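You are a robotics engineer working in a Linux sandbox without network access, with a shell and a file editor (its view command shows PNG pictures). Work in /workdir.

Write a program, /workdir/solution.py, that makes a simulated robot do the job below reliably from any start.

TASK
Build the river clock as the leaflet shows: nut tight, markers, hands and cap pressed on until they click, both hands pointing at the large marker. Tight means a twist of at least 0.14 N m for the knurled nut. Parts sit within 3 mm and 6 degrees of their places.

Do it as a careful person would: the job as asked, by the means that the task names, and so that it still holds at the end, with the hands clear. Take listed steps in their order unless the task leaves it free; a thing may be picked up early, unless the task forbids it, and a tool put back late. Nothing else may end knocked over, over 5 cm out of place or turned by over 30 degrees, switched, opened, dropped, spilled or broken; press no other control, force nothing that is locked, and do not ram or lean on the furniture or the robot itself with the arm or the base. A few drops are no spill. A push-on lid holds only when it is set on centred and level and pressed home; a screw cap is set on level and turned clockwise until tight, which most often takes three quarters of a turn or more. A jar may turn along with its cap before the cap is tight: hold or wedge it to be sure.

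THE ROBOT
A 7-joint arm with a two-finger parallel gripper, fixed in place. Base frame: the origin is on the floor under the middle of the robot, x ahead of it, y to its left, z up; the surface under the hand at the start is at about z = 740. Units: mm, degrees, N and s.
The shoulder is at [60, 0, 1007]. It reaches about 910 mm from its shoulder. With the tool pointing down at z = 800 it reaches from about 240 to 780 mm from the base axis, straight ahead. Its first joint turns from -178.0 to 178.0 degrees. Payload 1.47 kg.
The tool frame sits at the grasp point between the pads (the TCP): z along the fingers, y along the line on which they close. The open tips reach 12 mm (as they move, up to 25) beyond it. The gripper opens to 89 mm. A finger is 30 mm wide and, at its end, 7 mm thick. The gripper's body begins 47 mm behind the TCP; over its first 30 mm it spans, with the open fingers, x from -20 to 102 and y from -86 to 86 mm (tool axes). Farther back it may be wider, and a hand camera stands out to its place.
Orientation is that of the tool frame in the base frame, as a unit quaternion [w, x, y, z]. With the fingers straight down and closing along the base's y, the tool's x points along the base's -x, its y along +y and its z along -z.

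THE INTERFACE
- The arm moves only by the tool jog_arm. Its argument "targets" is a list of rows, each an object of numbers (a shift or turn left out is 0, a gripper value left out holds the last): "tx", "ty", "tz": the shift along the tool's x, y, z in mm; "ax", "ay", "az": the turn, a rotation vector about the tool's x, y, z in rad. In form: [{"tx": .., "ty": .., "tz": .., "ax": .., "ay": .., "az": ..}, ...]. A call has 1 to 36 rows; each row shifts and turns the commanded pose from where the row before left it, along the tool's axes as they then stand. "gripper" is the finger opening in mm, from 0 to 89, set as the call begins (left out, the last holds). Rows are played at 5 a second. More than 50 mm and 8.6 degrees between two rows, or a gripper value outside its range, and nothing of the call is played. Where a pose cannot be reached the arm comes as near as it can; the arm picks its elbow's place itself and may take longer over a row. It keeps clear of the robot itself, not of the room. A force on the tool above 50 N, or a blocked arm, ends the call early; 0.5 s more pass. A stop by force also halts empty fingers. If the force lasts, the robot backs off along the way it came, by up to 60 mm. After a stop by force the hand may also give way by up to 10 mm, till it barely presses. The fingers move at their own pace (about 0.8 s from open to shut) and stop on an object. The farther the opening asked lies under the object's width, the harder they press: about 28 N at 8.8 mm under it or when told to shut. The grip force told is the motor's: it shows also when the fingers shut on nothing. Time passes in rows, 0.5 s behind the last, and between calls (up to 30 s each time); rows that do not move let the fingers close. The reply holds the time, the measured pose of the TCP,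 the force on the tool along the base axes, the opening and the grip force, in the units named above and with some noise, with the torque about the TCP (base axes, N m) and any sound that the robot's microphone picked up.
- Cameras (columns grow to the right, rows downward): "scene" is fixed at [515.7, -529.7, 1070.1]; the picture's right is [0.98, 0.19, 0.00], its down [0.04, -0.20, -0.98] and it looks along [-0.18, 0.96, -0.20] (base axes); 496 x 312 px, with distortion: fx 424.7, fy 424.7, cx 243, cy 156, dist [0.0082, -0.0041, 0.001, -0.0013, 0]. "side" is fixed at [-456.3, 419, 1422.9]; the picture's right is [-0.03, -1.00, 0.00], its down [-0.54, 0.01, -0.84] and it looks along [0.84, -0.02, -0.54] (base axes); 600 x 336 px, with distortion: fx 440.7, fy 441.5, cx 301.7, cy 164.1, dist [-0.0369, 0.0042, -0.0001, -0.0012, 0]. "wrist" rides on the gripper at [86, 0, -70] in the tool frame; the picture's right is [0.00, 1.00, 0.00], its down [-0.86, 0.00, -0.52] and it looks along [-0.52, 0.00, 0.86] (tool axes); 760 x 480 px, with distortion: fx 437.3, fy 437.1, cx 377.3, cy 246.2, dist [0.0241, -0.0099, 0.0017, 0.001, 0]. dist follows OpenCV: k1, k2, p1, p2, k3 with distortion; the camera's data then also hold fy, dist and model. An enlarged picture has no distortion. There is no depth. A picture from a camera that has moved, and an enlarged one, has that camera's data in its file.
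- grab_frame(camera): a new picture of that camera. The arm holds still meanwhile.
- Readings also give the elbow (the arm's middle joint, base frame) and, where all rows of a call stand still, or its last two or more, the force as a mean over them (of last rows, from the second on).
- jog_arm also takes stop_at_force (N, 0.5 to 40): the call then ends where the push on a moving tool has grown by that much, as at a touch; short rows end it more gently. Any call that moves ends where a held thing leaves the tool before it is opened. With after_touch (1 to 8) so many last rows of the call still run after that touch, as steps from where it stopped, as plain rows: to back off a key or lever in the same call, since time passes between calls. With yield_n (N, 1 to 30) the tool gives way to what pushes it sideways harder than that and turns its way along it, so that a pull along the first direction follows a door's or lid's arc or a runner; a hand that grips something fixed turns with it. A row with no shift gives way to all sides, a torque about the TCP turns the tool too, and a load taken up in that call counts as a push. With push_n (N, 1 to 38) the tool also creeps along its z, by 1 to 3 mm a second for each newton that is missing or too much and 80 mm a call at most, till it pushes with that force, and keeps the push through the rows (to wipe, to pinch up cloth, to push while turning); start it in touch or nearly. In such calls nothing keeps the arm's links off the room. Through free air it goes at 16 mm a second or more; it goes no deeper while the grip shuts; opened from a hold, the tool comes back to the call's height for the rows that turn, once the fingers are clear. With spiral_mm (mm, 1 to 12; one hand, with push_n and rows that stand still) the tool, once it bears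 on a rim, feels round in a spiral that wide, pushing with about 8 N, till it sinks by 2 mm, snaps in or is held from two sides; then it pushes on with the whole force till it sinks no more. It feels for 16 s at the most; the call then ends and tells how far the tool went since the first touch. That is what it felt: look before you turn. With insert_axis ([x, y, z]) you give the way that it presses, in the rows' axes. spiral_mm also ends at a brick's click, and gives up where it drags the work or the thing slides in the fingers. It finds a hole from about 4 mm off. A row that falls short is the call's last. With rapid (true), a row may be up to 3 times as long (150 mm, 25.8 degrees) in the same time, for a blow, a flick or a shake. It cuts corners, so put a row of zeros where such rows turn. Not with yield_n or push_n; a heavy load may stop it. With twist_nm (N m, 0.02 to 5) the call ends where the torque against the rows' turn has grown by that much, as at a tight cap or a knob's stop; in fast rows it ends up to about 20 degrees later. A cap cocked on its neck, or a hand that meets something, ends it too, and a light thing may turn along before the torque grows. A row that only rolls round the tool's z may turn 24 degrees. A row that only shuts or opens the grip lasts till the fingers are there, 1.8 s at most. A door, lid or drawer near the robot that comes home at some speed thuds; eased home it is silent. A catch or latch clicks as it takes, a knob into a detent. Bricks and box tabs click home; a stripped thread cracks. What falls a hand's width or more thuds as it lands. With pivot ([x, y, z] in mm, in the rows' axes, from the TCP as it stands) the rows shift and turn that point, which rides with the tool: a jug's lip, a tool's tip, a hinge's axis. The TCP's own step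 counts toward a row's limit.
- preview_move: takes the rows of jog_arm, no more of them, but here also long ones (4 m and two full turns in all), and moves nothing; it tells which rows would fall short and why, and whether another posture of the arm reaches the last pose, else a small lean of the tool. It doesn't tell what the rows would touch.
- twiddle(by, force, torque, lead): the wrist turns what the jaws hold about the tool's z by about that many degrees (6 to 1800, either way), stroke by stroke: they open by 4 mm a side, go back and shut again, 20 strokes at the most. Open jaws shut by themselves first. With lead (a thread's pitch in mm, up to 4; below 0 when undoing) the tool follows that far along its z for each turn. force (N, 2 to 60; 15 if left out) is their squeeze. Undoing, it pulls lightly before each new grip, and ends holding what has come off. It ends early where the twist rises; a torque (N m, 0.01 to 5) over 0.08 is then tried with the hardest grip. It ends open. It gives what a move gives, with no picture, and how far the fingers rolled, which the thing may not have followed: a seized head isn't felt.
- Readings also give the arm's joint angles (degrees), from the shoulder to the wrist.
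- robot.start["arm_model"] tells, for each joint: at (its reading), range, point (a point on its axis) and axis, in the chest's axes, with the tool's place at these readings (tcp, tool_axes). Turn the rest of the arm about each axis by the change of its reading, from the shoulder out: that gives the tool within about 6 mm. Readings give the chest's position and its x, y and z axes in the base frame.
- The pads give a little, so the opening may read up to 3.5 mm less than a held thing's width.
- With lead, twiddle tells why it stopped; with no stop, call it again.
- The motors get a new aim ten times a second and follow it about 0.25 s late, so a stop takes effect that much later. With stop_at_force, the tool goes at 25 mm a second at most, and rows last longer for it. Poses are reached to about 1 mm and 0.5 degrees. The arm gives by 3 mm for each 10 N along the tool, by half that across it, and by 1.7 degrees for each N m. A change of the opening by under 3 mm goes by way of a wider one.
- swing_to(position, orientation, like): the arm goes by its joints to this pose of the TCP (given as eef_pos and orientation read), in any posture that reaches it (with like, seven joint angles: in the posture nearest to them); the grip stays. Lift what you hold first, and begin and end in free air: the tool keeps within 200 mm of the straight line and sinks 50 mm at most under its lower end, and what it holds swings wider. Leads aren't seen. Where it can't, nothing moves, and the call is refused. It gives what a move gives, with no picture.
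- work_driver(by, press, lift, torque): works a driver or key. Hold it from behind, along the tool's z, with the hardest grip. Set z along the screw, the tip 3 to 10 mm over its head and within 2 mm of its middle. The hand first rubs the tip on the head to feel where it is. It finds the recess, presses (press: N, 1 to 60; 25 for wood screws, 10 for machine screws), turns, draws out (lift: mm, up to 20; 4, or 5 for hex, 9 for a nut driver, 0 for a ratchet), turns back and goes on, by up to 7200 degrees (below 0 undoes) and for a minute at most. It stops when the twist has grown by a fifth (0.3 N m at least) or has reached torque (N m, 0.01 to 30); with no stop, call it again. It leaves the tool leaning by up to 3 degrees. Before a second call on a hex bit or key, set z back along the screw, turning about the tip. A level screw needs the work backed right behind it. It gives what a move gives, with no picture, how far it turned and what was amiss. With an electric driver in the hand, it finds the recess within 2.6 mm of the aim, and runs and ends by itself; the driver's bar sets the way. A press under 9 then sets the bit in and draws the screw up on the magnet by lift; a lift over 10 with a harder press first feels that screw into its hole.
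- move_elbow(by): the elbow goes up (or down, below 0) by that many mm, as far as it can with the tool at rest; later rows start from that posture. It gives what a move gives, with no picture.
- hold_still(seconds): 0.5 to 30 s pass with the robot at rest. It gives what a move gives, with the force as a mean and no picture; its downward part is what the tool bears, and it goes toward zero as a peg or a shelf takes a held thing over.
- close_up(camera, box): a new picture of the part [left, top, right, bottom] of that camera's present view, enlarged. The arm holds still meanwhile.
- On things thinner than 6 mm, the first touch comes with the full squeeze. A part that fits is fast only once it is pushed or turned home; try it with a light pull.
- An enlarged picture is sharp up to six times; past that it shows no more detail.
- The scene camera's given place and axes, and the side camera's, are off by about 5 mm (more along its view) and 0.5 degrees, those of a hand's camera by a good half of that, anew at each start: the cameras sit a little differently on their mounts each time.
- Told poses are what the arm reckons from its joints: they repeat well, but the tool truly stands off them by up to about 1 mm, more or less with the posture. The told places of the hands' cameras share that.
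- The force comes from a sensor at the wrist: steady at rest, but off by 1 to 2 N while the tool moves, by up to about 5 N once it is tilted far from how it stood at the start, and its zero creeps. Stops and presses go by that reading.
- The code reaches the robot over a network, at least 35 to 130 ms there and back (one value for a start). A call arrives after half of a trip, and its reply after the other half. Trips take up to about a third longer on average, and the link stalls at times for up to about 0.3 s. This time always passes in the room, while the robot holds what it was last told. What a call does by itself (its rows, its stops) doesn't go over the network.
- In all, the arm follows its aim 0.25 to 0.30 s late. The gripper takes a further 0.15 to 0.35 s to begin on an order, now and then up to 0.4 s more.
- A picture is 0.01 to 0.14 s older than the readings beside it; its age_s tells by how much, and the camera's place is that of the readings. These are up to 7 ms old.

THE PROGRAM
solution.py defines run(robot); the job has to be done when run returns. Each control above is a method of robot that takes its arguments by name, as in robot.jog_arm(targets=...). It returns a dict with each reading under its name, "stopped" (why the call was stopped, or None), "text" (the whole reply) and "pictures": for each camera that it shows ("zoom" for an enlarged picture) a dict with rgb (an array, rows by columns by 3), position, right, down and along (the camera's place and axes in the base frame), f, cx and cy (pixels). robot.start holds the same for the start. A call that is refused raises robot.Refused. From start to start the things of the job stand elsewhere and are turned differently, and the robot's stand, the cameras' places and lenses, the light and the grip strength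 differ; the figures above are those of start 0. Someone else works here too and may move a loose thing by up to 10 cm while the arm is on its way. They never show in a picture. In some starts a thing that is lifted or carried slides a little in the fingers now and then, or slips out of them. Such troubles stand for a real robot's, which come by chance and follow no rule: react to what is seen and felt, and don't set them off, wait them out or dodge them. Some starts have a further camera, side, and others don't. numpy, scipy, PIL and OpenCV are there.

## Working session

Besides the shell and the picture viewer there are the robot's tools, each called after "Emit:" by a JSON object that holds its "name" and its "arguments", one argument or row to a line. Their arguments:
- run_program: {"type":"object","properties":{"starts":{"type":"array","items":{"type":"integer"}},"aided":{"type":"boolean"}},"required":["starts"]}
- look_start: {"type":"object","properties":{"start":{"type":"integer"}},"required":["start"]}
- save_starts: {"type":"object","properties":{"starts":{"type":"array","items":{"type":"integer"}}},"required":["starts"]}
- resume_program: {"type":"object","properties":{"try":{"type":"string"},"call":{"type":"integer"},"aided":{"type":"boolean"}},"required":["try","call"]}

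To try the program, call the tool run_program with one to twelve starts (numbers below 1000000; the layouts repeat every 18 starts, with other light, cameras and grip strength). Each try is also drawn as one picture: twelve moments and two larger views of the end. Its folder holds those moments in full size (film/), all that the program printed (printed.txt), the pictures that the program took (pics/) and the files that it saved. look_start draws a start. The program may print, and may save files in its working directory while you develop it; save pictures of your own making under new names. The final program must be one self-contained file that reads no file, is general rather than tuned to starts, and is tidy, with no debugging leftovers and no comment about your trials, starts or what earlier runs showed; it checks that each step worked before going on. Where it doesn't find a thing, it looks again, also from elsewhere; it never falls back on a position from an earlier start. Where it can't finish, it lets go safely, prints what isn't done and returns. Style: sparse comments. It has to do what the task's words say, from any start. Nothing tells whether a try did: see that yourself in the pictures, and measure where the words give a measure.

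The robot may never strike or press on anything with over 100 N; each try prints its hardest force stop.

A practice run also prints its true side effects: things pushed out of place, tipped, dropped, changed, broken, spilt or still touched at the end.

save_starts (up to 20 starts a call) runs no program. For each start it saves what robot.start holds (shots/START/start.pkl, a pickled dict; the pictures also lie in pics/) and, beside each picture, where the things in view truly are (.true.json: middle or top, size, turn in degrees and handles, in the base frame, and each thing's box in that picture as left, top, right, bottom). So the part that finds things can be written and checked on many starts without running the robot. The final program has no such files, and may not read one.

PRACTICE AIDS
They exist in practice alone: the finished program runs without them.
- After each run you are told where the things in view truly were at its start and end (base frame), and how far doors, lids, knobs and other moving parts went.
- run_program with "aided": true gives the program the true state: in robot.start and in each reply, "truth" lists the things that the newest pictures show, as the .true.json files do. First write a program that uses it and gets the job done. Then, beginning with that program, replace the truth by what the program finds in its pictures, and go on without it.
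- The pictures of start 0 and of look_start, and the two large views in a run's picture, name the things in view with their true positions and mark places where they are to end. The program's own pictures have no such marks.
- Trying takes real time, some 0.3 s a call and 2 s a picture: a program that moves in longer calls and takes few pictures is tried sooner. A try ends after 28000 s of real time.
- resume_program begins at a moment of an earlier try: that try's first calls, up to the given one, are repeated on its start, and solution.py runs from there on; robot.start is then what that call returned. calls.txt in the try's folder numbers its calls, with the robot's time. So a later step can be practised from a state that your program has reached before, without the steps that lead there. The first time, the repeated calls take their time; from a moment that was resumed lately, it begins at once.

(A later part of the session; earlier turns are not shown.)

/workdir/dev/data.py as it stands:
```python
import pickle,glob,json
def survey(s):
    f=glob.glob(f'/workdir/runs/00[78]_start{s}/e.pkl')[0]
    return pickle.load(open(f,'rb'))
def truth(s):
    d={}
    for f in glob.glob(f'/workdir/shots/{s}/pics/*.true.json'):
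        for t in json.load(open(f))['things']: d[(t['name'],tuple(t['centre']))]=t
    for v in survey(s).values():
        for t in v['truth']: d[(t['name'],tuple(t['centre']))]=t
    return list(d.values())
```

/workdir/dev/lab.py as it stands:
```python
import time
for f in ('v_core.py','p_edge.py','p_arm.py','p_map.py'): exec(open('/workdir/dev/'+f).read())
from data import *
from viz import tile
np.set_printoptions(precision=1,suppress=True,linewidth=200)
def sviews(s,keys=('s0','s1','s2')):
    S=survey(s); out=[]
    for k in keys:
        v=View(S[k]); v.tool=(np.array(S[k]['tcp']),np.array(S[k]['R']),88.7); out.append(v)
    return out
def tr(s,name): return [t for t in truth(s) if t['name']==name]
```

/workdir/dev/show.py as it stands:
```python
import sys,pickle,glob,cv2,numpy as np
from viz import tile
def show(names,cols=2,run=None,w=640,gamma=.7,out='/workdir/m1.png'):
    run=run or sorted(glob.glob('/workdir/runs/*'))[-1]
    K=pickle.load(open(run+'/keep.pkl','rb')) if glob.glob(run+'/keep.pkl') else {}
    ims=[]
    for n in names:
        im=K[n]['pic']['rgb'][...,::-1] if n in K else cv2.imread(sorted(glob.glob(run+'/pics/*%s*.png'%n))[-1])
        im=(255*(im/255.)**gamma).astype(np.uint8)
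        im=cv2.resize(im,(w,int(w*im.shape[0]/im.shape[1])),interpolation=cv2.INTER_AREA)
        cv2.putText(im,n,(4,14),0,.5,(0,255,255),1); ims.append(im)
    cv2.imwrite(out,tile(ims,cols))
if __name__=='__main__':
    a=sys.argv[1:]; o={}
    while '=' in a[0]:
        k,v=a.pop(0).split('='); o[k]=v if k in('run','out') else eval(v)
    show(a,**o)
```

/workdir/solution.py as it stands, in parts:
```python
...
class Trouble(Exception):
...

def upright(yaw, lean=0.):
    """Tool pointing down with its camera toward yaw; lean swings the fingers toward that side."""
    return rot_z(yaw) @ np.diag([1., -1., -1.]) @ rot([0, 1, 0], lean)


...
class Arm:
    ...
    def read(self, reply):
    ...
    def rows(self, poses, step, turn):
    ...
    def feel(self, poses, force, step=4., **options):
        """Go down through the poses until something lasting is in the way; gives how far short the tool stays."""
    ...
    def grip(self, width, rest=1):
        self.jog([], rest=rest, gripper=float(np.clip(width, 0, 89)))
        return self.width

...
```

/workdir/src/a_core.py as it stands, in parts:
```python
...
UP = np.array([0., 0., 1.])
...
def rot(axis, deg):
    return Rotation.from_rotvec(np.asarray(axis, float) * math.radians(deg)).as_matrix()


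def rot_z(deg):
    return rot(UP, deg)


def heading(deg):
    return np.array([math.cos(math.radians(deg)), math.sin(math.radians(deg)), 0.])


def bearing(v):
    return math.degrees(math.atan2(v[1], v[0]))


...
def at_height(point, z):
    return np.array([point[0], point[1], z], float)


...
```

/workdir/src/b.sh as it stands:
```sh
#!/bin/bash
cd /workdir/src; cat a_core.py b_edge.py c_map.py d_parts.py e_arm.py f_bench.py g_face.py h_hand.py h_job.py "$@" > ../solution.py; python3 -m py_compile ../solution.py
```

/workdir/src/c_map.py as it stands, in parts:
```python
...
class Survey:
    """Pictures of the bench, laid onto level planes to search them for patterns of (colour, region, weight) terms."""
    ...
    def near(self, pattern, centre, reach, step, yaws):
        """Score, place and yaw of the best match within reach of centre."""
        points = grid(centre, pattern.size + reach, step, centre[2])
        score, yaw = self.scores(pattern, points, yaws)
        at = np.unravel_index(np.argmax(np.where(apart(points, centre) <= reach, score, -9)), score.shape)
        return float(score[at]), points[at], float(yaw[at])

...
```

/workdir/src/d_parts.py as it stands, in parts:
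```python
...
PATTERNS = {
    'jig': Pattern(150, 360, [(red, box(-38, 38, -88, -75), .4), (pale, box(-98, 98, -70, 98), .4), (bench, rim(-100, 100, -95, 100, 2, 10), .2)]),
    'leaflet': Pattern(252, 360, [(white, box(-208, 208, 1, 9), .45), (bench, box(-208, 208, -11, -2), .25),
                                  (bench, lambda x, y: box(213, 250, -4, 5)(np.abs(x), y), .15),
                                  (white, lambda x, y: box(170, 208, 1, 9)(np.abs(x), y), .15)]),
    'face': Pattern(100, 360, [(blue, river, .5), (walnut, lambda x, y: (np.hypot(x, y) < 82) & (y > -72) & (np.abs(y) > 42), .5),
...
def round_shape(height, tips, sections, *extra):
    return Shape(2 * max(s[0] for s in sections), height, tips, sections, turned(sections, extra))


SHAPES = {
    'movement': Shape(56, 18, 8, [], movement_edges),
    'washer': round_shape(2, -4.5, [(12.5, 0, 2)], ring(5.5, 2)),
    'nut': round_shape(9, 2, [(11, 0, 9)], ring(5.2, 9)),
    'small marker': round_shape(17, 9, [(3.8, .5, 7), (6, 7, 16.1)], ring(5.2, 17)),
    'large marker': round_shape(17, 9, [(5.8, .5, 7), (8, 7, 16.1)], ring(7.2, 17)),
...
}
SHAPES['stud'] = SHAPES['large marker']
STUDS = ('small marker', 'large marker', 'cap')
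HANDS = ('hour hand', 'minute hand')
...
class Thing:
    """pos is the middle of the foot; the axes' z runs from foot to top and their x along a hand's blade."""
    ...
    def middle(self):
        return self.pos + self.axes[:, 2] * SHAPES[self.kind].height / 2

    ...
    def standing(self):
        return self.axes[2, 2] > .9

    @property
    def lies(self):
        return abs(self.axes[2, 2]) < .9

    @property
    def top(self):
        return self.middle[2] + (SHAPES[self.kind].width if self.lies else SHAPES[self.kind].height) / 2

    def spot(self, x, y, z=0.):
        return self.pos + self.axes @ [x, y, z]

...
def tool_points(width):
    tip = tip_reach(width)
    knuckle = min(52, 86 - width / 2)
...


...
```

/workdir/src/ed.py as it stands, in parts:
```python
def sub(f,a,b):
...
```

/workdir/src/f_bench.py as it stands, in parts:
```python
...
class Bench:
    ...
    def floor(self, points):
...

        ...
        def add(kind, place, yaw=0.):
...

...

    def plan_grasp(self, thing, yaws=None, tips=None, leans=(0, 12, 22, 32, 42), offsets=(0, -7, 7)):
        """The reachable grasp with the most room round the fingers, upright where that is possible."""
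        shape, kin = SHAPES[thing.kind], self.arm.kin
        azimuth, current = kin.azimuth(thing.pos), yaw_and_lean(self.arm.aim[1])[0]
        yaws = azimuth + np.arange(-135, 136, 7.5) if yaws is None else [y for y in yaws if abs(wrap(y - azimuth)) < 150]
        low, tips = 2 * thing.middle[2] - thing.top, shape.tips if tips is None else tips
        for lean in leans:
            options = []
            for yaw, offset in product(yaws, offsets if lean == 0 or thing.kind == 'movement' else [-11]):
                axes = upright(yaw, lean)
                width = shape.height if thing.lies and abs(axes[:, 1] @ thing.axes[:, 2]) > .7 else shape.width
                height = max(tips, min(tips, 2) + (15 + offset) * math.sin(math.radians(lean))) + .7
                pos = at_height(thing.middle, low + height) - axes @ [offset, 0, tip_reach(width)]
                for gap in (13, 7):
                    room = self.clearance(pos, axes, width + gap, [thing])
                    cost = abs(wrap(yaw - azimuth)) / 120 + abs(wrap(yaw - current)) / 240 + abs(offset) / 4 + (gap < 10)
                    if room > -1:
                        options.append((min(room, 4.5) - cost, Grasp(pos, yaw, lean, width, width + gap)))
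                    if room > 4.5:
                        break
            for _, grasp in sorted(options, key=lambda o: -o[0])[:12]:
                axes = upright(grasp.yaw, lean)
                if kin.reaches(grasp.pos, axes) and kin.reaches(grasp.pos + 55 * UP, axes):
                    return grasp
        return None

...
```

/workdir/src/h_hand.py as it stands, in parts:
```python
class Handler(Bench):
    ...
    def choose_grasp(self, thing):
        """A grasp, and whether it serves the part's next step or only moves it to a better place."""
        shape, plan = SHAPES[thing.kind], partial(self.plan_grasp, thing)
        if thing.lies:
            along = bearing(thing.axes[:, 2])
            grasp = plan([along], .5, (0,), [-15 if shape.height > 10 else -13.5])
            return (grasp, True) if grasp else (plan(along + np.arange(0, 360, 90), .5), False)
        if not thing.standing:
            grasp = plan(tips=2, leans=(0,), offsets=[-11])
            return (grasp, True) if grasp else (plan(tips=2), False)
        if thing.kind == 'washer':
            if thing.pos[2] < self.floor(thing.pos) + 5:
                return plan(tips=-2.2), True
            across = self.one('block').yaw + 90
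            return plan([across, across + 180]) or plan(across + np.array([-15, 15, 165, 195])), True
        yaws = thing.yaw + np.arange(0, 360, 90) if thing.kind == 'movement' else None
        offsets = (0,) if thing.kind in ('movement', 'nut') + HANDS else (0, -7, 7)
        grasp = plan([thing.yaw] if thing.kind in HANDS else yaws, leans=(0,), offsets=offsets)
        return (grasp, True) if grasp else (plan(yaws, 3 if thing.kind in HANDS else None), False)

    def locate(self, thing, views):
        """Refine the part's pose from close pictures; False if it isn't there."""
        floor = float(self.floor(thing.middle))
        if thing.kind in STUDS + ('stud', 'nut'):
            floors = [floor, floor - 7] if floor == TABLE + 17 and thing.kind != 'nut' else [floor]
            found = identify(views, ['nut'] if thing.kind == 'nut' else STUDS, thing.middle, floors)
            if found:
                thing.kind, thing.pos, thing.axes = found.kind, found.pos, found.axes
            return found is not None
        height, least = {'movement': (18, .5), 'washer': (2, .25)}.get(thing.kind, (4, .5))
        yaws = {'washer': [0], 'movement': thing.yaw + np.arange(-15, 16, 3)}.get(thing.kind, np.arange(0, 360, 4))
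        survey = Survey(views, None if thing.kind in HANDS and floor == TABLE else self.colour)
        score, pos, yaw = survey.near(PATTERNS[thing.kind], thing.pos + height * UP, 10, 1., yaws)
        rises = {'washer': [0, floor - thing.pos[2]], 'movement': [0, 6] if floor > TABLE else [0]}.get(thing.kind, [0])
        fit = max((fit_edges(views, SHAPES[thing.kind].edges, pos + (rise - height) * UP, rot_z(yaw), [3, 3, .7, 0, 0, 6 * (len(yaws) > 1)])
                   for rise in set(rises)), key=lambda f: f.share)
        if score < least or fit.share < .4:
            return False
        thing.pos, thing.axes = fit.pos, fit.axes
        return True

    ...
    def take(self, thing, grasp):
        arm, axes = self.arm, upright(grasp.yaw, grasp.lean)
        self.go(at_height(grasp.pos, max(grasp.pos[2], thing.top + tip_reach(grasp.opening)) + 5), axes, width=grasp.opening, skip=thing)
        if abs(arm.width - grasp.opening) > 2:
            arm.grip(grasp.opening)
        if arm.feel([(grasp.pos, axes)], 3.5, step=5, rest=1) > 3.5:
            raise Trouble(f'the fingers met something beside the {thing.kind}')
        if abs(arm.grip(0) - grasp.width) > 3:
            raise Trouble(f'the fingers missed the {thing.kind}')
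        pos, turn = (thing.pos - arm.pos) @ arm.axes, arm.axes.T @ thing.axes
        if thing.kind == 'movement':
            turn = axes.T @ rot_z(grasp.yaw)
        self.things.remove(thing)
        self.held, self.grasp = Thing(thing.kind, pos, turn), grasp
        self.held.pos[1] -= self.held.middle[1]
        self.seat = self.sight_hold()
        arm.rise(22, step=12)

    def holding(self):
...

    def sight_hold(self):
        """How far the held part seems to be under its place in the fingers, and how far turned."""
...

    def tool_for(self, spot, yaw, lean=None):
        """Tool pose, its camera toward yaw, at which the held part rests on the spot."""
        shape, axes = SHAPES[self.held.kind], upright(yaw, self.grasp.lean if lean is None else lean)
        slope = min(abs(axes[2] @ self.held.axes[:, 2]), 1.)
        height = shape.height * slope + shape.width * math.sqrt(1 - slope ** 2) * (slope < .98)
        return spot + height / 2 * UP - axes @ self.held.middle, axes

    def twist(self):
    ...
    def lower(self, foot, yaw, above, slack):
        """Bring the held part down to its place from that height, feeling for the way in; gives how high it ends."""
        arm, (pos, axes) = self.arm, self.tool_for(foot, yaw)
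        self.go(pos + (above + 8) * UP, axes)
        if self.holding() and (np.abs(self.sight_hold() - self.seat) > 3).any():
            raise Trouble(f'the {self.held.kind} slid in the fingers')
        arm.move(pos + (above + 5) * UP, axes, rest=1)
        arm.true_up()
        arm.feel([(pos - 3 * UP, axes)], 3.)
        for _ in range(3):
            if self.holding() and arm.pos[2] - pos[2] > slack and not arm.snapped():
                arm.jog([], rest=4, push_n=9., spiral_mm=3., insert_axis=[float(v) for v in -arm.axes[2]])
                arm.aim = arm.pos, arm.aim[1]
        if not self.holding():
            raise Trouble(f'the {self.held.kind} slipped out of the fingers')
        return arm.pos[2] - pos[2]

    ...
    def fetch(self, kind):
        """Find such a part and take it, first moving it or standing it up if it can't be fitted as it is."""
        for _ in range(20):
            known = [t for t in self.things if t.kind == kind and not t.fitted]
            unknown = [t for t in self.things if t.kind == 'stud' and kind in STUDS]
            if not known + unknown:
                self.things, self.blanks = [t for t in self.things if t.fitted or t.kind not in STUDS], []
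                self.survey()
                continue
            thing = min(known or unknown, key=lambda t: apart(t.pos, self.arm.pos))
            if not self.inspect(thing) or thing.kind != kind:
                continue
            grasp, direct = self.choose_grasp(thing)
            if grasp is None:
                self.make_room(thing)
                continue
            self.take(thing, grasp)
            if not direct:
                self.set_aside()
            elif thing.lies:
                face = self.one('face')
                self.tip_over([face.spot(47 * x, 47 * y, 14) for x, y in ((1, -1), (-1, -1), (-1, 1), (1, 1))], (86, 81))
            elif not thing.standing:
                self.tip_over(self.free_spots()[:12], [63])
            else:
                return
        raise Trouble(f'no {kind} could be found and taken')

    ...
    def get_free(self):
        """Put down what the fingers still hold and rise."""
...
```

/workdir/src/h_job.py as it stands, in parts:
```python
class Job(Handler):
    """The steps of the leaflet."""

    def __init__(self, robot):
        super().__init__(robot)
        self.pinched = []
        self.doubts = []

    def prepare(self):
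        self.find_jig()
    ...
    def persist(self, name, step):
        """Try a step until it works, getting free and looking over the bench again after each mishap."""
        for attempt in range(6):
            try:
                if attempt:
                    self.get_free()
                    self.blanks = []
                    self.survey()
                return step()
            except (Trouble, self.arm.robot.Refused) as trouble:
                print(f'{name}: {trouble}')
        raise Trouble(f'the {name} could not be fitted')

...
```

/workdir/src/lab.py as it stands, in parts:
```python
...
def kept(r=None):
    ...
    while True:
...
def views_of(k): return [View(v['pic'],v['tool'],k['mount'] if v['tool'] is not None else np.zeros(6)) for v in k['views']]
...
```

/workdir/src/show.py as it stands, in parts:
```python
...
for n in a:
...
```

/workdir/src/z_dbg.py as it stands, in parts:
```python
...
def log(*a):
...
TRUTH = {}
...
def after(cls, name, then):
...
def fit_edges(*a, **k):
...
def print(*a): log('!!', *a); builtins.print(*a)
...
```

```bash
cd /workdir; grep -n '!!' runs/034_start148/log.txt | head -2; awk '/took movement/{f=1} f{print; n++} n>30{exit}' runs/034_start148/log.txt | cut -c1-200; grep -E '^\* (jig|locate)' runs/034_start148/log.txt | head -5
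```

```text
40:!! movement: the arm stopped on its way: stopped in row 10: the held thing left the tool; the commanded pose is now the measured one
480:!! movement: no movement could be found and taken
* took movement 737.9,314.9,768.2 yaw 40 lean 12 w 56/69
 #32 61 go<set_down 538.3,292.1,821.4 y38.9,12.3 d 121.8,16.7,34.9 F -0.4,0.1,-0.1 T 0.02,-0.05,-0.01 w 0.0 20 stopped in row 10: the held thing left the tool; the commanded pose is now the measured o
!! movement: the arm stopped on its way: stopped in row 10: the held thing left the tool; the commanded pose is now the measured one
 #33 62 grip<get_free 539.7,290.9,821.4 y38.8,12.3 d 1.4,-1.2,0.0 F 0.2,-0.3,-0.2 T 0.05,0.01,0.00 w 0.0 20
 #34 63 grip<get_free 539.7,290.9,821.4 y38.8,12.3 d 1.4,-1.2,0.0 F 0.2,-0.3,-0.3 T 0.06,0.00,0.00 w 9.9 0
 #35 64 get_free<persist 539.3,291.0,861.1 y38.8,12.3 d 1.0,-1.1,-0.3 F 0.3,-0.5,-0.4 T 0.08,0.03,0.01 w 9.9 0
 #36 69 go<survey 762.5,-0.0,1136.8 y45.2,30.7 d 0.5,-0.6,0.8 F -0.1,-1.2,-0.6 T 0.20,0.00,0.08 w 88.9 0
 #38 71 go<survey 615.1,176.7,1136.0 y45.1,30.9 d 0.4,-0.2,-0.0 F -0.1,-0.9,-0.9 T 0.21,-0.02,0.08 w 88.9 0
 #40 74 go<survey 430.7,360.5,1135.5 y45.1,31.0 d 0.3,0.2,-0.5 F -0.2,-0.9,-0.8 T 0.21,0.03,0.10 w 88.9 0
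parts 5.1s
    jig 555.3,386.1,751.2 yaw -44.8  fitted
    leaflet 675.9,495.7,740.0 yaw -47.4  
    face 439.9,511.7,764.0 yaw -27.4  
    block 663.9,127.7,740.0 yaw 135.6  
    movement 621.7,283.6,740.0 yaw 45.1  
    washer 722.9,70.7,766.0 yaw 0.0  
    nut 490.9,228.7,740.0 yaw 0.0  
    hour hand 743.9,147.7,740.0 yaw -7.1  
    minute hand 809.2,221.1,740.0 yaw 37.7  
    stud 520.9,150.7,740.0 yaw 0.0  
    stud 664.9,0.7,740.0 yaw 0.0  
    stud 584.9,62.7,740.0 yaw 0.0  
    stud 672.9,266.7,740.0 yaw 0.0  
    stud 636.9,152.7,757.0 yaw 0.0  
 #42 84 go<close_ups 637.7,291.0,867.0 y24.8,-0.0 d 0.3,-0.1,0.4 F 0.3,-0.2,-0.0 T -0.03,-0.01,-0.01 w 68.9 0
 #44 87 go<close_ups 634.8,271.1,866.7 y-44.9,-0.1 d 0.6,-0.4,0.1 F 0.1,-0.1,0.1 T 0.02,0.02,-0.01 w 68.9 0
* locate False movement 621.7,283.6,740.0 45.1 axis 0.0,0.0,1.0 TRUE-est 4.3,-6.6,0.0 yaw -45.0 tilt 15
 #46 91 go<survey 748.2,186.2,1136.5 y45.2,31.0 d 0.2,-0.6,0.5 F 0.0,-1.1,-0.5 T 0.20,-0.04,0.06 w 88.9 0
 #48 93 go<survey 613.8,375.8,1136.4 y45.2,31.0 d -0.4,0.9,0.4 F 0.0,-0.9,-0.9 T 0.20,-0.02,0.07 w 88.9 0
 #50 96 go<survey 429.7,559.2,1135.2 y45.1,30.8 d -0.2,0.9,-0.8 F -0.1,-0.9,-0.9 T 0.18,-0.03,0.05 w 88.9 0
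parts 7.4s
* jig 555.29,386.10,751.22 -44.85
* locate True movement 741.3,317.8,738.3 40.3 axis 0.0,0.0,1.0 TRUE-est 0.7,-0.8,1.7 yaw -50.0 tilt 0
* locate False movement 621.7,283.6,740.0 45.1 axis 0.0,0.0,1.0 TRUE-est 4.3,-6.6,0.0 yaw -45.0 tilt 15
* locate False movement 621.7,281.9,740.0 45.1 axis 0.0,0.0,1.0 TRUE-est 4.3,-4.9,0.0 yaw -45.0 tilt 15
* locate False movement 621.7,281.9,740.0 45.1 axis 0.0,0.0,1.0 TRUE-est 4.3,-4.9,0.0 yaw -45.0 tilt 15
```

```bash
cd /workdir/src; python3 show.py cols=2 w=520 run=034_start148 'locate movement:1'; grep -E '^\* locate.*hour hand' ../runs/034_start115/log.txt | cut -c1-140; grep -E -B4 -A6 '!!' ../runs/034_start116/log.txt | cut -c1-170 | head -30
```

```text
* locate True hour hand 774.2,319.3,740.3 90.1 axis 0.0,0.0,1.0 TRUE-est -0.2,0.7,-0.3 yaw 0.0 tilt 0
* locate False hour hand 687.2,65.8,740.0 -111.3 axis 0.0,0.0,1.0 TRUE-est 126.7,284.6,0.0 yaw -12.0 tilt 0
* locate True hour hand 813.8,349.8,740.5 78.1 axis 0.0,0.0,1.0 TRUE-est 0.1,0.5,-0.5 yaw -12.0 tilt 0
* locate True hour hand 638.1,215.7,740.1 32.0 axis 0.0,0.0,1.0 TRUE-est 0.2,0.4,-0.1 yaw -58.0 tilt 0
 #210 337 take<fetch 277.6,279.2,797.1 y52.0,-0.1 d 0.2,-0.0,0.2 F 0.2,0.1,-0.5 T -0.02,0.04,-0.02 w 12.4 28
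* took small marker 277.4,279.2,774.9 yaw 52 lean 0 w 12/25
 #211 339 go<lower 386.7,341.3,829.2 y44.3,0.2 d -0.5,0.7,-1.0 F 0.3,0.2,-0.4 T -0.01,0.01,-0.01 w 12.4 28
* hold small marker -0.7,-0.0,34.3 slide,turn 0.6,0.0 TRUE-est -0.2,1.0,0.1 yaw 114.0 tilt 0
!! marker at 3: the small marker slid in the fingers
 #213 341 get_free<persist 387.2,341.0,869.8 y44.3,0.0 d 0.5,-0.3,0.6 F 0.0,0.1,-0.6 T -0.02,0.01,-0.01 w 12.4 28
 #214 343 go<set_down 487.6,259.9,791.7 y57.2,-0.3 d 0.3,-0.0,1.4 F 0.6,-0.0,-0.5 T -0.02,0.02,-0.02 w 12.4 27
 #215 346 feel<set_down 488.2,259.7,774.4 y57.2,-0.3 d 0.9,-0.2,2.6 F -0.1,0.2,0.0 T -0.03,0.00,-0.01 w 12.4 28 stopped in row 7: TOUCH
 #216 347 grip<let_go 488.2,259.7,774.4 y57.2,-0.3 d 0.0,0.0,0.0 F 0.0,0.1,-0.1 T -0.03,0.02,-0.01 w 22.0 0
 #217 348 let_go<set_down 487.9,259.8,799.1 y57.2,-0.2 d -0.3,0.1,-0.3 F -0.2,0.1,-0.3 T -0.02,-0.02,-0.01 w 22.0 0
 #218 352 go<survey 577.6,-4.4,1135.2 y44.9,31.0 d 0.6,-0.8,-1.2 F 1.3,-0.5,0.1 T 0.12,0.17,0.09 w 88.4 0
--
* hold small marker 0.2,0.0,34.6 slide,turn 0.9,0.0 TRUE-est -0.2,0.1,-0.2 yaw 127.0 tilt 0
 #234 379 take<fetch 487.8,259.1,797.1 y30.9,-0.1 d -0.4,0.2,0.3 F 0.3,0.3,-0.6 T -0.04,0.07,-0.01 w 12.4 28
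* took small marker 488.2,258.9,774.8 yaw 31 lean 0 w 12/25
 #235 381 go<lower 386.7,340.6,830.4 y43.9,-0.1 d 0.2,0.6,-0.1 F -0.2,0.4,-0.3 T 0.06,0.02,-0.01 w 0.0 23 stopped in row 8: the held thing left the tool; the commanded po
!! marker at 3: the arm stopped on its way: stopped in row 8: the held thing left the tool; the commanded pose is now the measured one
 #236 382 grip<get_free 386.8,340.6,830.3 y43.9,-0.1 d 0.1,0.0,-0.1 F 0.3,-0.1,-0.2 T 0.01,0.06,-0.01 w 0.0 23
 #237 383 grip<get_free 386.8,340.6,830.4 y43.9,-0.1 d 0.1,0.0,0.0 F 0.3,-0.1,-0.2 T 0.04,0.06,-0.01 w 10.0 0
 #238 384 get_free<persist 386.2,340.7,870.4 y43.9,-0.1 d -0.5,0.1,0.0 F 0.0,-0.2,0.0 T 0.02,0.02,-0.01 w 10.0 0
 #239 388 go<survey 577.2,194.8,1137.2 y44.9,30.9 d -0.6,0.4,0.8 F 1.5,-0.7,0.1 T 0.09,0.18,0.10 w 88.8 0
 #241 391 go<survey 401.9,372.0,1136.1 y44.9,31.3 d 0.1,0.1,-0.3 F 1.2,-0.1,-0.1 T 0.11,0.14,0.09 w 88.8 0
 #243 393 go<survey 219.7,557.3,1136.5 y44.7,31.1 d 1.0,0.8,0.1 F 1.1,-0.5,-0.1 T 0.10,0.16,0.09 w 88.8 0
--
 #438 682 let_go<press_home 343.9,386.3,870.1 y44.7,-0.2 d 0.1,0.5,-0.3 F -0.4,-0.5,-0.2 T 0.08,-0.05,-0.02 w 21.6 0
 #439 685 go<close_ups 348.5,383.7,900.0 y-25.2,0.1 d 0.4,0.3,-0.1 F -0.5,-0.2,-0.4 T 0.02,-0.04,-0.01 w 49.6 0
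 #441 688 go<close_ups 347.3,388.5,899.7 y44.7,0.0 d 0.0,-0.1,-0.4 F -0.3,-0.3,-0.3 T 0.04,-0.03,-0.01 w 49.6 0
* seated True cap 0.2,-0.1,2.4 0.0 0.86 TRUE-est -0.0,0.6,-0.0 yaw -68.0 tilt 0
!! The clock is built.
 #443 689 grip<get_free 347.3,388.5,899.7 y44.7,0.0 d 0.0,0.0,0.0 F -0.3,-0.2,-0.3 T 0.02,-0.05,-0.01 w 59.6 0
```

View /workdir/m1.png

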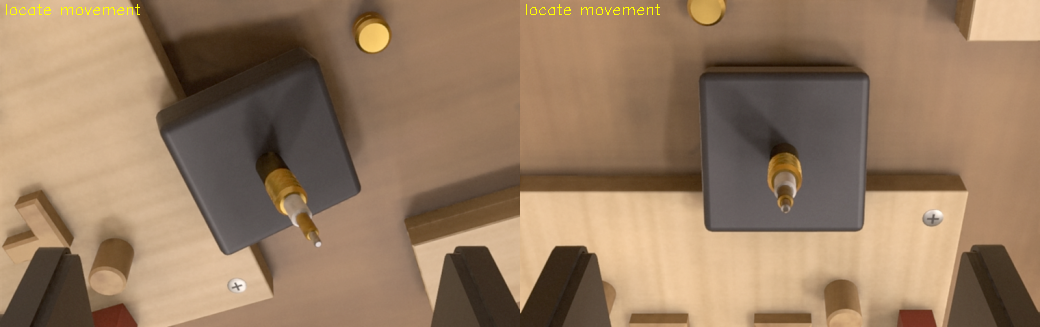

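```bash
cd /workdir/src; grep -E '^\* hold small' ../runs/034_start116/log.txt | head -2 | cut -c1-120;  grep -E -B3 'slid in' ../runs/034_start119/log.txt | grep hold | cut -c1-120; grep -E '^\* hold small' ../runs/034_start119/log.txt | sed -n 3,4p | cut -c1-120
cat > t21.py <<'EOF'
from lab import *
import itertools
K=[k for k in kept('034_start148') if k['name']=='locate movement'][:3]
for k in K:
    V=views_of(k); pos,axes=k['guess']
    T=[t for t in k['truth'] if t['name']=='clock movement'][0]
    sc,p,yaw=Survey(V,k['colour']).near(PATTERNS['movement'],pos+18*UP,10,1.,bearing(axes[:,0])+np.arange(-15,16,3))
    print('pattern',sc,p,yaw,T['centre'],T['tilt'])
    f=fit_edges(V,movement_edges,p-18*UP,rot_z(yaw),[3,3,.7,0,0,6]); print(' level',f.share)
    t0=time.time(); R=[]
    for tilt,d,h in itertools.product((15,30),range(0,360,45),(6,12)):
        A=rot(heading(yaw+d),tilt)@rot_z(yaw); 
        g=fit_edges(V,movement_edges,at_height(p,740+18+h)-18*A[:,2],A,[4,4,4,8,8,6],(6,4,2.5,1.2,.6,.4)); R.append((g.share,tilt,d,h,g.pos,math.degrees(math.acos(g.axes[2,2]))))
    for r in sorted(R,key=lambda r:-r[0])[:7]: print('  ',r)
    print(time.time()-t0)
EOF
python3 t21.py
```

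```text
* hold small marker -0.7,-0.0,34.3 slide,turn 5.6,0.0 TRUE-est 0.4,0.9,-0.3 yaw 121.0 tilt 0
* hold small marker -0.7,-0.0,34.3 slide,turn 0.6,0.0 TRUE-est -0.2,1.0,0.1 yaw 114.0 tilt 0
* hold small marker -0.3,-0.0,33.9 slide,turn 1.3,0.0 TRUE-est -1.3,-0.0,-0.2 yaw 58.0 tilt 0
* hold small marker -0.3,-0.0,33.9 slide,turn -1.7,0.0 TRUE-est -1.5,1.2,-0.2 yaw 18.0 tilt 0
* hold small marker -0.3,-0.0,33.9 slide,turn 1.3,0.0 TRUE-est -1.3,-0.0,-0.2 yaw 58.0 tilt 0
pattern 0.874167263507843 [741.3 317.8 756.3] 40.33507273346732 [742.0, 317.0, 774.0] 0
 level 0.5951142311096191
   (0.36743542551994324, 15, 135, 6, array([741.1, 316.6, 737.8]), 6.418969448332202)
   (0.3611271381378174, 15, 90, 6, array([740.4, 317.1, 738.7]), 10.664946129585172)
   (0.36082562804222107, 15, 225, 6, array([742.5, 317.3, 738.4]), 6.14229745587342)
   (0.3500254452228546, 15, 180, 12, array([742.2, 317. , 738.2]), 4.695544311582616)
   (0.3427228033542633, 15, 180, 6, array([742.4, 316.5, 738.3]), 7.2525993905257975)
   (0.3426918089389801, 30, 90, 6, array([740.1, 316.2, 742.1]), 20.794999018825344)
   (0.3342549502849579, 15, 225, 12, array([742.3, 316.8, 739. ]), 5.276767780249378)
5.384112596511841
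pattern 0.6912756562232971 [619.7 280.6 758. ] 51.05111695585102 [626.0, 277.0, 780.0] 15
 level 0.19801339507102966
   (0.6226517558097839, 15, 45, 6, array([619.2, 284.4, 745.4]), 15.115735004129261)
   (0.6179080605506897, 15, 0, 6, array([619.2, 284.4, 745.4]), 15.107383359374522)
   (0.6072899699211121, 15, 0, 12, array([619.5, 284.5, 745.7]), 15.02896084049487)
   (0.4922737181186676, 30, 0, 12, array([619.1, 285.3, 745.2]), 18.611040097883464)
   (0.4500645399093628, 30, 0, 6, array([618.3, 285.3, 745.4]), 23.447121440700137)
   (0.32219988107681274, 30, 315, 6, array([620.8, 286.9, 745.7]), 25.208397100798294)
   (0.30302655696868896, 15, 45, 12, array([620.2, 283.4, 746.6]), 8.204966895568544)
5.095618486404419
pattern 0.6713775396347046 [620.7 279.9 758. ] 51.05111695585102 [626.0, 277.0, 780.0] 15
 level 0.24483126401901245
   (0.6437078714370728, 15, 45, 6, array([619.1, 284.5, 745.2]), 15.103670184294051)
   (0.6422982215881348, 15, 0, 12, array([619.2, 284.5, 745.3]), 15.099114562903718)
   (0.6370185613632202, 15, 0, 6, array([619.1, 284.5, 745.2]), 15.116591936368094)
   (0.4441407024860382, 30, 0, 6, array([618.2, 285.5, 745.4]), 24.39773178405304)
   (0.39393824338912964, 15, 45, 12, array([620.4, 283.2, 747.1]), 12.163035410656668)
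   (0.38835686445236206, 30, 0, 12, array([619.2, 285.4, 745.2]), 19.84709951246988)
   (0.38765019178390503, 15, 315, 6, array([620.1, 284.8, 747.1]), 16.14396560274411)
5.245813608169556
```

```bash
cd /workdir/src; cat > q.py <<'EOF'
from ed import *
sub('d_parts.py',"SHAPES['stud'] = SHAPES['large marker']\n","SHAPES['stud'] = SHAPES['large marker']\n")
sub('d_parts.py',"    'washer': round_shape(2, -4.5,","    'bush': round_shape(20, 3, [(5, 0, 20)]),\n    'washer': round_shape(2, -4.5,")
sub('d_parts.py',"""        return self.axes[2, 2] > .9

    @property
    def lies(self):
        return abs(self.axes[2, 2]) < .9

    @property
    def top(self):
        return self.middle[2] + (SHAPES[self.kind].width if self.lies else SHAPES[self.kind].height) / 2
""","""        return self.axes[2, 2] > .995

    @property
    def lies(self):
        return abs(self.axes[2, 2]) < .6

    @property
    def leans(self):
        return .6 <= abs(self.axes[2, 2]) <= .995

    @property
    def depth(self):
        \"\"\"From the middle to the highest or lowest point.\"\"\"
        return (SHAPES[self.kind].height * abs(self.axes[2, 2]) + SHAPES[self.kind].width * math.hypot(*self.axes[:2, 2])) / 2

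    @property
    def top(self):
        return self.middle[2] + self.depth
""")
sub('d_parts.py',"""def upright(""","""def upright(""") if False else None
open('d_parts.py','a').write('''

def fit_leaning(views, kind, middle, yaw):
    """The best fit of a part that is propped up by something, near where it would lie flat."""
    shape, turn = SHAPES[kind], 0 if kind == 'washer' else 6
    fits = []
    for tilt, side, rise in product((15, 30), range(0, 360, 45), (4, 11)):
        axes = rot(heading(yaw + side), tilt) @ rot_z(yaw)
        fits.append(fit_edges(views, shape.edges, middle + rise * UP - shape.height / 2 * axes[:, 2], axes, [4, 4, 4, 8, 8, turn], (6, 4, 2.5, 1.2)))
    fits = [fit_edges(views, shape.edges, *fit[:2], [3, 3, 3, 8, 8, turn], (2.5, 2.5, 1.2, .6, .4)) for fit in sorted(fits, key=lambda f: -f.share)[:5]]
    return max(fits, key=lambda f: f.share)
''')
sub('f_bench.py',"def plan_grasp(self, thing, yaws=None, tips=None, leans=(0, 12, 22, 32, 42), offsets=(0, -7, 7)):","def plan_grasp(self, thing, yaws=None, tips=None, leans=(0, 12, 22, 32, 42), offsets=(0, -7, 7), whole=None):")
sub('f_bench.py',"low, tips = 2 * thing.middle[2] - thing.top, shape.tips","low, tips = thing.middle[2] - (shape.width if thing.lies else shape.height) / 2, shape.tips")
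sub('f_bench.py',"or thing.kind == 'movement' else [-11]):","or thing.kind in ('movement', 'bush') else [-12.5]):")
sub('f_bench.py',"width + gap, [thing])","width + gap, [thing, whole])")
sub('h_hand.py',"""        if not thing.standing:
            grasp = plan(tips=2,""","""        if thing.leans:
            yaws = bearing(thing.axes[:, 2]) + np.array([0, 180, 15, -15, 165, 195])
            if thing.kind == 'movement':
                return self.plan_grasp(Thing('bush', thing.spot(0, 0, 25), thing.axes), yaws, whole=thing), False
            return next(filter(None, (plan(yaws, tips) for tips in shape.tips + np.array([0, 2, 4]))), None), False
        if not thing.standing:
            grasp = plan(tips=2,""")
sub('h_hand.py',"""        if score < least or fit.share < .4:
            return False
""","""        if score < least or fit.share < .45:
            leaning = fit_leaning(views, thing.kind, pos + (SHAPES[thing.kind].height / 2 - height) * UP, yaw)
            if leaning.share > max(.5, fit.share + .08):
                fit = leaning
            elif score < least or fit.share < .4:
                return False
""")
sub('h_hand.py',"""        if arm.feel([(grasp.pos, axes)], 3.5, step=5, rest=1) > 3.5:
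            raise Trouble(f'the fingers met something beside the {thing.kind}')
""","""        low = (grasp.pos + tool_points(grasp.opening) @ axes.T)[:, 2].min() - self.floor(thing.middle)
        if low < 0 or (grasp.lean and low < 5):
            arm.feel([(grasp.pos - (low + 4) * UP, axes)], 2.5, step=2)
            arm.rise(1., rest=1)
        else:
            arm.feel([(grasp.pos, axes)], 3.5, step=5, rest=1)
        if arm.pos[2] - grasp.pos[2] > 4.5:
            raise Trouble(f'the fingers met something beside the {thing.kind}')
""")
sub('h_hand.py',"        if thing.kind == 'movement':\n            turn = axes.T","        if thing.kind == 'movement' and thing.standing:\n            turn = axes.T")
sub('h_hand.py',"""        shape, axes = SHAPES[self.held.kind], upright(yaw, self.grasp.lean if lean is None else lean)
        slope = min(abs(axes[2] @ self.held.axes[:, 2]), 1.)
        height = shape.height * slope + shape.width * math.sqrt(1 - slope ** 2) * (slope < .98)
        return spot + height / 2 * UP - axes @ self.held.middle, axes
""","""        axes = upright(yaw, self.grasp.lean if lean is None else lean)
        part = Thing(self.held.kind, spot, axes @ self.held.axes)
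        return spot + (SHAPES[part.kind].height / 2 if part.standing else part.depth) * UP - axes @ self.held.middle, axes
""")
sub('h_hand.py',"""        if self.holding() and (np.abs(self.sight_hold() - self.seat) > 3).any():
""","""        if self.holding() and self.has_slid():
""")
sub('h_hand.py',"""    def tool_for(self""","""    def has_slid(self):
        now = self.sight_hold()
        return min(now[0], now[0] - self.seat[0]) > 3 or min(abs(now[1]), abs(now[1] - self.seat[1])) > 3

    def tool_for(self""")
sub('h_hand.py',"""        for _ in range(20):
            known""","""        last_survey = self.surveys + 4
        for _ in range(20):
            if self.surveys > last_survey:
                break
            known""")
EOF
python3 q.py; cat > z_drop.py <<'EOF'
import random
_rng = random.Random(); _done = set(); _STEP = ['']
_jog0 = Arm.jog
def _jog(a, poses, *k, **o):
    fr = sys._getframe(1)
    if fr.f_code.co_name == 'go' and fr.f_back.f_code.co_name == 'lower' and _STEP[0] not in _done and len(poses) > 3 and (DROP is None or _STEP[0] in DROP):
        _done.add(_STEP[0])
        _rng.seed(repr(a.pos.round(0)) + SALT)
        n = _rng.randint(1, len(poses) - 1); rows, aim = a.rows(poses, 45., 8.5); n = _rng.randint(0, len(rows) - 1)
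        if n: a.read(a.robot.jog_arm(targets=rows[:n]))
        a.read(a.robot.jog_arm(targets=rows[n:] + [{'tx': 0.}] * 3, gripper=a.width + 12)); a.aim = a.pos, a.axes
        log('* DROPPED', _STEP[0], n, len(rows)); a.grip(0)
        raise Trouble('dropped')
    return _jog0(a, poses, *k, **o)
Arm.jog = _jog
_persist = Job.persist
def _p(b, name, step):
    _STEP[0] = name
    try: _persist(b, name, step); log('* STEP OK', name)
    except Trouble as t:
        log('* STEP FAILED', name, t)
        if name in ('movement', 'face'): raise
        b.get_free()
Job.persist = _p
def _truth(b, r, t):
    for x in TRUTH.get('last') or []:
        if x['tilt'] > 3 and x['name'] != 'leaflet': log('* tilted', x['name'], x['centre'], x['tilt'], x['foot_top_z'])
after(Bench, 'survey', _truth)
DROP = None; SALT = ''
EOF
sed -i 's/for attempt in range(6):/for attempt in range(self.attempts):/; s/^    """The steps of the leaflet."""$/    """The steps of the leaflet."""\n    attempts = 6/' h_job.py; echo "Job.attempts = 3" >> z_drop.py; ./b.sh z_dbg.py z_drop.py; sed -i 's/^def print(\*a): log(.!!., \*a); builtins.print(\*a)/def print(*a): log("!!", *a)/' z_dbg.py; ./b.sh z_dbg.py z_drop.py; grep -n "def print" ../solution.py
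```

```text
1922:def print(*a): log("!!", *a)
```

Emit:
{"name": "run_program", "arguments": {
  "starts": [124,148,1,5,11,17],
  "aided": true
}}

```text
start 124: the program ran to its end; ended at 1347 s after 767 calls; force stops 0; side effects: none; picture: runs/035_start124/film.png
truly, at the start (base frame, mm): clock movement middle [645.0, 103.0, 774.0], turned 37.0 degrees; clock face middle [313.0, 674.0, 771.0], turned -25.0 degrees; washer middle [616.0, 176.0, 767.0], turned -135.0 degrees; large hour marker middle [532.0, 260.0, 758.0], turned -135.0 degrees; small hour marker middle [426.0, 287.0, 748.0], turned -16.0 degrees; small hour marker middle [701.0, 231.0, 748.0], turned -62.0 degrees; small hour marker middle [466.0, 254.0, 748.0], turned 88.0 degrees; knurled nut middle [639.0, 398.0, 744.0], turned 148.0 degrees; hour hand middle [650.0, 326.0, 744.0], turned -84.0 degrees; minute hand middle [753.0, 403.0, 744.0], turned -16.0 degrees; center cap middle [532.0, 343.0, 745.0], turned -136.0 degrees; drilled block middle [559.0, 233.0, 753.0], turned -45.0 degrees
truly, at the end (base frame, mm): clock movement middle [449.0, 491.0, 786.0], turned 135.0 degrees; clock face middle [453.0, 495.0, 777.0], turned -44.0 degrees; washer middle [517.0, 356.0, 741.0], turned -136.0 degrees; large hour marker middle [492.0, 535.0, 785.0], turned 49.0 degrees; small hour marker middle [493.0, 447.0, 785.0], turned -98.0 degrees; small hour marker middle [404.0, 534.0, 785.0], turned 21.0 degrees; small hour marker middle [405.0, 446.0, 785.0], turned 81.0 degrees; knurled nut middle [468.0, 479.0, 788.0], turned -107.0 degrees; hour hand middle [459.0, 502.0, 802.0], turned -42.0 degrees; minute hand middle [760.0, 405.0, 744.0], turned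 -16.0 degrees; center cap middle [452.0, 428.0, 789.0], turned 19.0 degrees; drilled block middle [530.0, 276.0, 753.0], turned -43.0 degrees; leaflet middle [645.0, 659.0, 873.0], turned -45.0 degrees; drying rest middle [310.0, 669.0, 752.0], turned -37.0 degrees

start 148: the program ran to its end; ended at 2201 s after 1107 calls; force stops 0; side effects: none; picture: runs/035_start148/film.png
truly, at the start (base frame, mm): clock movement middle [742.0, 317.0, 774.0], turned -50.0 degrees; clock face middle [444.0, 517.0, 771.0], turned -29.0 degrees; washer middle [722.0, 70.0, 767.0], turned -135.0 degrees; large hour marker middle [638.0, 154.0, 758.0], turned -135.0 degrees; small hour marker middle [522.0, 150.0, 748.0], turned 9.0 degrees; small hour marker middle [664.0, 1.0, 748.0], turned 164.0 degrees; small hour marker middle [585.0, 62.0, 748.0], turned 106.0 degrees; knurled nut middle [491.0, 228.0, 744.0], turned -123.0 degrees; hour hand middle [758.0, 145.0, 744.0], turned -97.0 degrees; minute hand middle [826.0, 233.0, 744.0], turned -53.0 degrees; center cap middle [673.0, 266.0, 745.0], turned -148.0 degrees; drilled block middle [665.0, 127.0, 753.0], turned -45.0 degrees
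truly, at the end (base frame, mm): clock movement middle [555.0, 386.0, 786.0], turned -46.0 degrees; clock face middle [559.0, 389.0, 777.0], turned -46.0 degrees; washer middle [555.0, 385.0, 785.0], turned -146.0 degrees; large hour marker middle [600.0, 428.0, 785.0], turned -94.0 degrees; small hour marker middle [598.0, 340.0, 785.0], turned 35.0 degrees; small hour marker middle [523.0, 397.0, 792.0], turned -138.0 degrees; small hour marker middle [510.0, 343.0, 785.0], turned 127.0 degrees; knurled nut middle [555.0, 386.0, 790.0], turned 64.0 degrees; hour hand middle [640.0, 262.0, 746.0], turned -6.0 degrees; minute hand middle [559.0, 356.0, 788.0], turned -52.0 degrees; center cap middle [555.0, 385.0, 821.0], turned -120.0 degrees

start 1: the program ran to its end; ended at 128 s after 67 calls; force stops 0; side effects: none; picture: runs/035_start1/film.png
truly, at the start (base frame, mm): clock movement middle [621.0, -61.0, 774.0], turned 46.0 degrees; clock face middle [178.0, 497.0, 771.0], turned -39.0 degrees; washer middle [548.0, 34.0, 767.0], turned -138.0 degrees; large hour marker middle [340.0, 119.0, 748.0], turned 1.0 degrees; small hour marker middle [307.0, 195.0, 748.0], turned -53.0 degrees; small hour marker middle [447.0, 9.0, 748.0], turned 76.0 degrees; small hour marker middle [523.0, 62.0, 758.0], turned -138.0 degrees; knurled nut middle [488.0, 205.0, 744.0], turned 0.0 degrees; hour hand middle [549.0, 147.0, 744.0], turned -84.0 degrees; minute hand middle [699.0, 263.0, 744.0], turned -48.0 degrees; center cap middle [578.0, 225.0, 745.0], turned 81.0 degrees; drying rest middle [174.0, 493.0, 752.0], turned -51.0 degrees; leaflet middle [582.0, 502.0, 873.0], turned -42.0 degrees
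truly, at the end (base frame, mm): clock movement middle [416.0, 274.0, 762.0], turned 45.0 degrees; clock face middle [178.0, 497.0, 771.0], turned -39.0 degrees; washer middle [548.0, 34.0, 767.0], turned -138.0 degrees; large hour marker middle [340.0, 119.0, 748.0], turned 1.0 degrees; small hour marker middle [307.0, 195.0, 748.0], turned -53.0 degrees; small hour marker middle [447.0, 9.0, 748.0], turned 76.0 degrees; small hour marker middle [523.0, 62.0, 758.0], turned -138.0 degrees; knurled nut middle [488.0, 206.0, 744.0], turned 4.0 degrees; hour hand middle [549.0, 147.0, 744.0], turned -84.0 degrees; minute hand middle [699.0, 263.0, 744.0], turned -48.0 degrees; center cap middle [578.0, 225.0, 745.0], turned 81.0 degrees; drilled block middle [494.0, 94.0, 753.0], turned -48.0 degrees; leaflet middle [582.0, 502.0, 873.0], turned -42.0 degrees; drying rest middle [174.0, 493.0, 752.0], turned -51.0 degrees

start 5: the program ran to its end; ended at 1274 s after 702 calls; force stops 0; side effects: none; picture: runs/035_start5/film.png
truly, at the start (base frame, mm): clock movement middle [533.0, 342.0, 774.0], turned -87.0 degrees; clock face middle [169.0, 555.0, 771.0], turned -71.0 degrees; washer middle [545.0, 105.0, 767.0], turned -135.0 degrees; large hour marker middle [412.0, 265.0, 748.0], turned -46.0 degrees; small hour marker middle [339.0, 160.0, 748.0], turned -45.0 degrees; small hour marker middle [491.0, 39.0, 748.0], turned -63.0 degrees; small hour marker middle [379.0, 143.0, 748.0], turned -68.0 degrees; knurled nut middle [359.0, 221.0, 744.0], turned 28.0 degrees; hour hand middle [575.0, 287.0, 744.0], turned -53.0 degrees; minute hand middle [684.0, 237.0, 744.0], turned -14.0 degrees; center cap middle [491.0, 272.0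, 745.0], turned -123.0 degrees; drying rest middle [164.0, 553.0, 752.0], turned -83.0 degrees
truly, at the end (base frame, mm): clock movement middle [378.0, 421.0, 786.0], turned 45.0 degrees; clock face middle [382.0, 425.0, 777.0], turned -44.0 degrees; washer middle [545.0, 105.0, 767.0], turned -135.0 degrees; large hour marker middle [421.0, 465.0, 786.0], turned -160.0 degrees; small hour marker middle [423.0, 378.0, 785.0], turned -29.0 degrees; small hour marker middle [334.0, 464.0, 785.0], turned 161.0 degrees; small hour marker middle [298.0, 435.0, 790.0], turned 123.0 degrees; knurled nut middle [379.0, 406.0, 795.0], turned 176.0 degrees; hour hand middle [392.0, 418.0, 802.0], turned -99.0 degrees; minute hand middle [393.0, 436.0, 811.0], turned -44.0 degrees; center cap middle [378.0, 421.0, 820.0], turned -110.0 degrees; leaflet middle [562.0, 540.0, 873.0], turned -45.0 degrees; drying rest middle [164.0, 553.0, 752.0], turned -83.0 degrees; drilled block middle [488.0, 163.0, 753.0], turned -45.0 degrees

start 11: the program ran to its end; ended at 123 s after 61 calls; force stops 0; side effects: none; picture: runs/035_start11/film.png
truly, at the start (base frame, mm): clock movement middle [643.0, 101.0, 774.0], turned 128.0 degrees; clock face middle [278.0, 497.0, 771.0], turned -27.0 degrees; washer middle [600.0, 44.0, 767.0], turned -136.0 degrees; large hour marker middle [447.0, 82.0, 748.0], turned -163.0 degrees; small hour marker middle [455.0, 198.0, 748.0], turned 98.0 degrees; small hour marker middle [585.0, -10.0, 748.0], turned -163.0 degrees; small hour marker middle [517.0, 41.0, 748.0], turned 18.0 degrees; knurled nut middle [555.0, 241.0, 744.0], turned -118.0 degrees; hour hand middle [628.0, 253.0, 744.0], turned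 24.0 degrees; minute hand middle [759.0, 242.0, 744.0], turned -52.0 degrees; center cap middle [542.0, 302.0, 745.0], turned 145.0 degrees; drilled block middle [543.0, 102.0, 753.0], turned -46.0 degrees
truly, at the end (base frame, mm): clock movement middle [467.0, 314.0, 768.0], turned 45.0 degrees; clock face middle [278.0, 497.0, 771.0], turned -27.0 degrees; washer middle [600.0, 44.0, 767.0], turned -136.0 degrees; large hour marker middle [447.0, 82.0, 748.0], turned -163.0 degrees; small hour marker middle [455.0, 198.0, 748.0], turned 98.0 degrees; small hour marker middle [585.0, -10.0, 748.0], turned -163.0 degrees; small hour marker middle [517.0, 41.0, 748.0], turned 18.0 degrees; knurled nut middle [539.0, 297.0, 744.0], turned -159.0 degrees; hour hand middle [628.0, 253.0, 744.0], turned 24.0 degrees; minute hand middle [759.0, 242.0, 744.0], turned -52.0 degrees; center cap middle [545.0, 313.0, 745.0], turned 149.0 degrees; leaflet middle [547.0, 563.0, 873.0], turned -40.0 degrees; drilled block middle [543.0, 102.0, 753.0], turned -46.0 degrees; drying rest middle [276.0, 492.0, 752.0], turned -39.0 degrees

start 17: the program ran to its end; ended at 1354 s after 828 calls; force stops 0; side effects: none; picture: runs/035_start17/film.png
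truly, at the start (base frame, mm): clock movement middle [303.0, 197.0, 774.0], turned -124.0 degrees; clock face middle [196.0, 524.0, 771.0], turned -18.0 degrees; washer middle [510.0, 70.0, 767.0], turned -135.0 degrees; large hour marker middle [522.0, 183.0, 748.0], turned -93.0 degrees; small hour marker middle [438.0, 232.0, 748.0], turned -31.0 degrees; small hour marker middle [608.0, 99.0, 748.0], turned 157.0 degrees; small hour marker middle [539.0, 125.0, 748.0], turned -178.0 degrees; knurled nut middle [474.0, 299.0, 744.0], turned -60.0 degrees; hour hand middle [591.0, 222.0, 744.0], turned -146.0 degrees; minute hand middle [641.0, 189.0, 744.0], turned -36.0 degrees; center cap middle [489.0, 238.0, 745.0], turned 29.0 degrees; drying rest middle [195.0, 518.0, 752.0], turned -30.0 degrees; drilled block middle [453.0, 127.0, 753.0], turned -45.0 degrees; leaflet middle [559.0, 522.0, 873.0], turned -48.0 degrees
truly, at the end (base frame, mm): clock movement middle [344.0, 385.0, 786.0], turned 135.0 degrees; clock face middle [348.0, 390.0, 777.0], turned -43.0 degrees; washer middle [409.0, 269.0, 741.0], turned -138.0 degrees; large hour marker middle [387.0, 431.0, 785.0], turned 22.0 degrees; small hour marker middle [389.0, 343.0, 785.0], turned -154.0 degrees; small hour marker middle [299.0, 428.0, 785.0], turned 83.0 degrees; small hour marker middle [302.0, 340.0, 785.0], turned 18.0 degrees; knurled nut middle [344.0, 385.0, 788.0], turned -56.0 degrees; hour hand middle [352.0, 398.0, 801.0], turned 146.0 degrees; minute hand middle [359.0, 402.0, 811.0], turned -43.0 degrees; center cap middle [344.0, 385.0, 820.0], turned 44.0 degrees; leaflet middle [559.0, 522.0, 873.0], turned -48.0 degrees; drying rest middle [195.0, 518.0, 752.0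], turned -30.0 degrees; drilled block middle [453.0, 127.0, 753.0], turned -45.0 degrees
```

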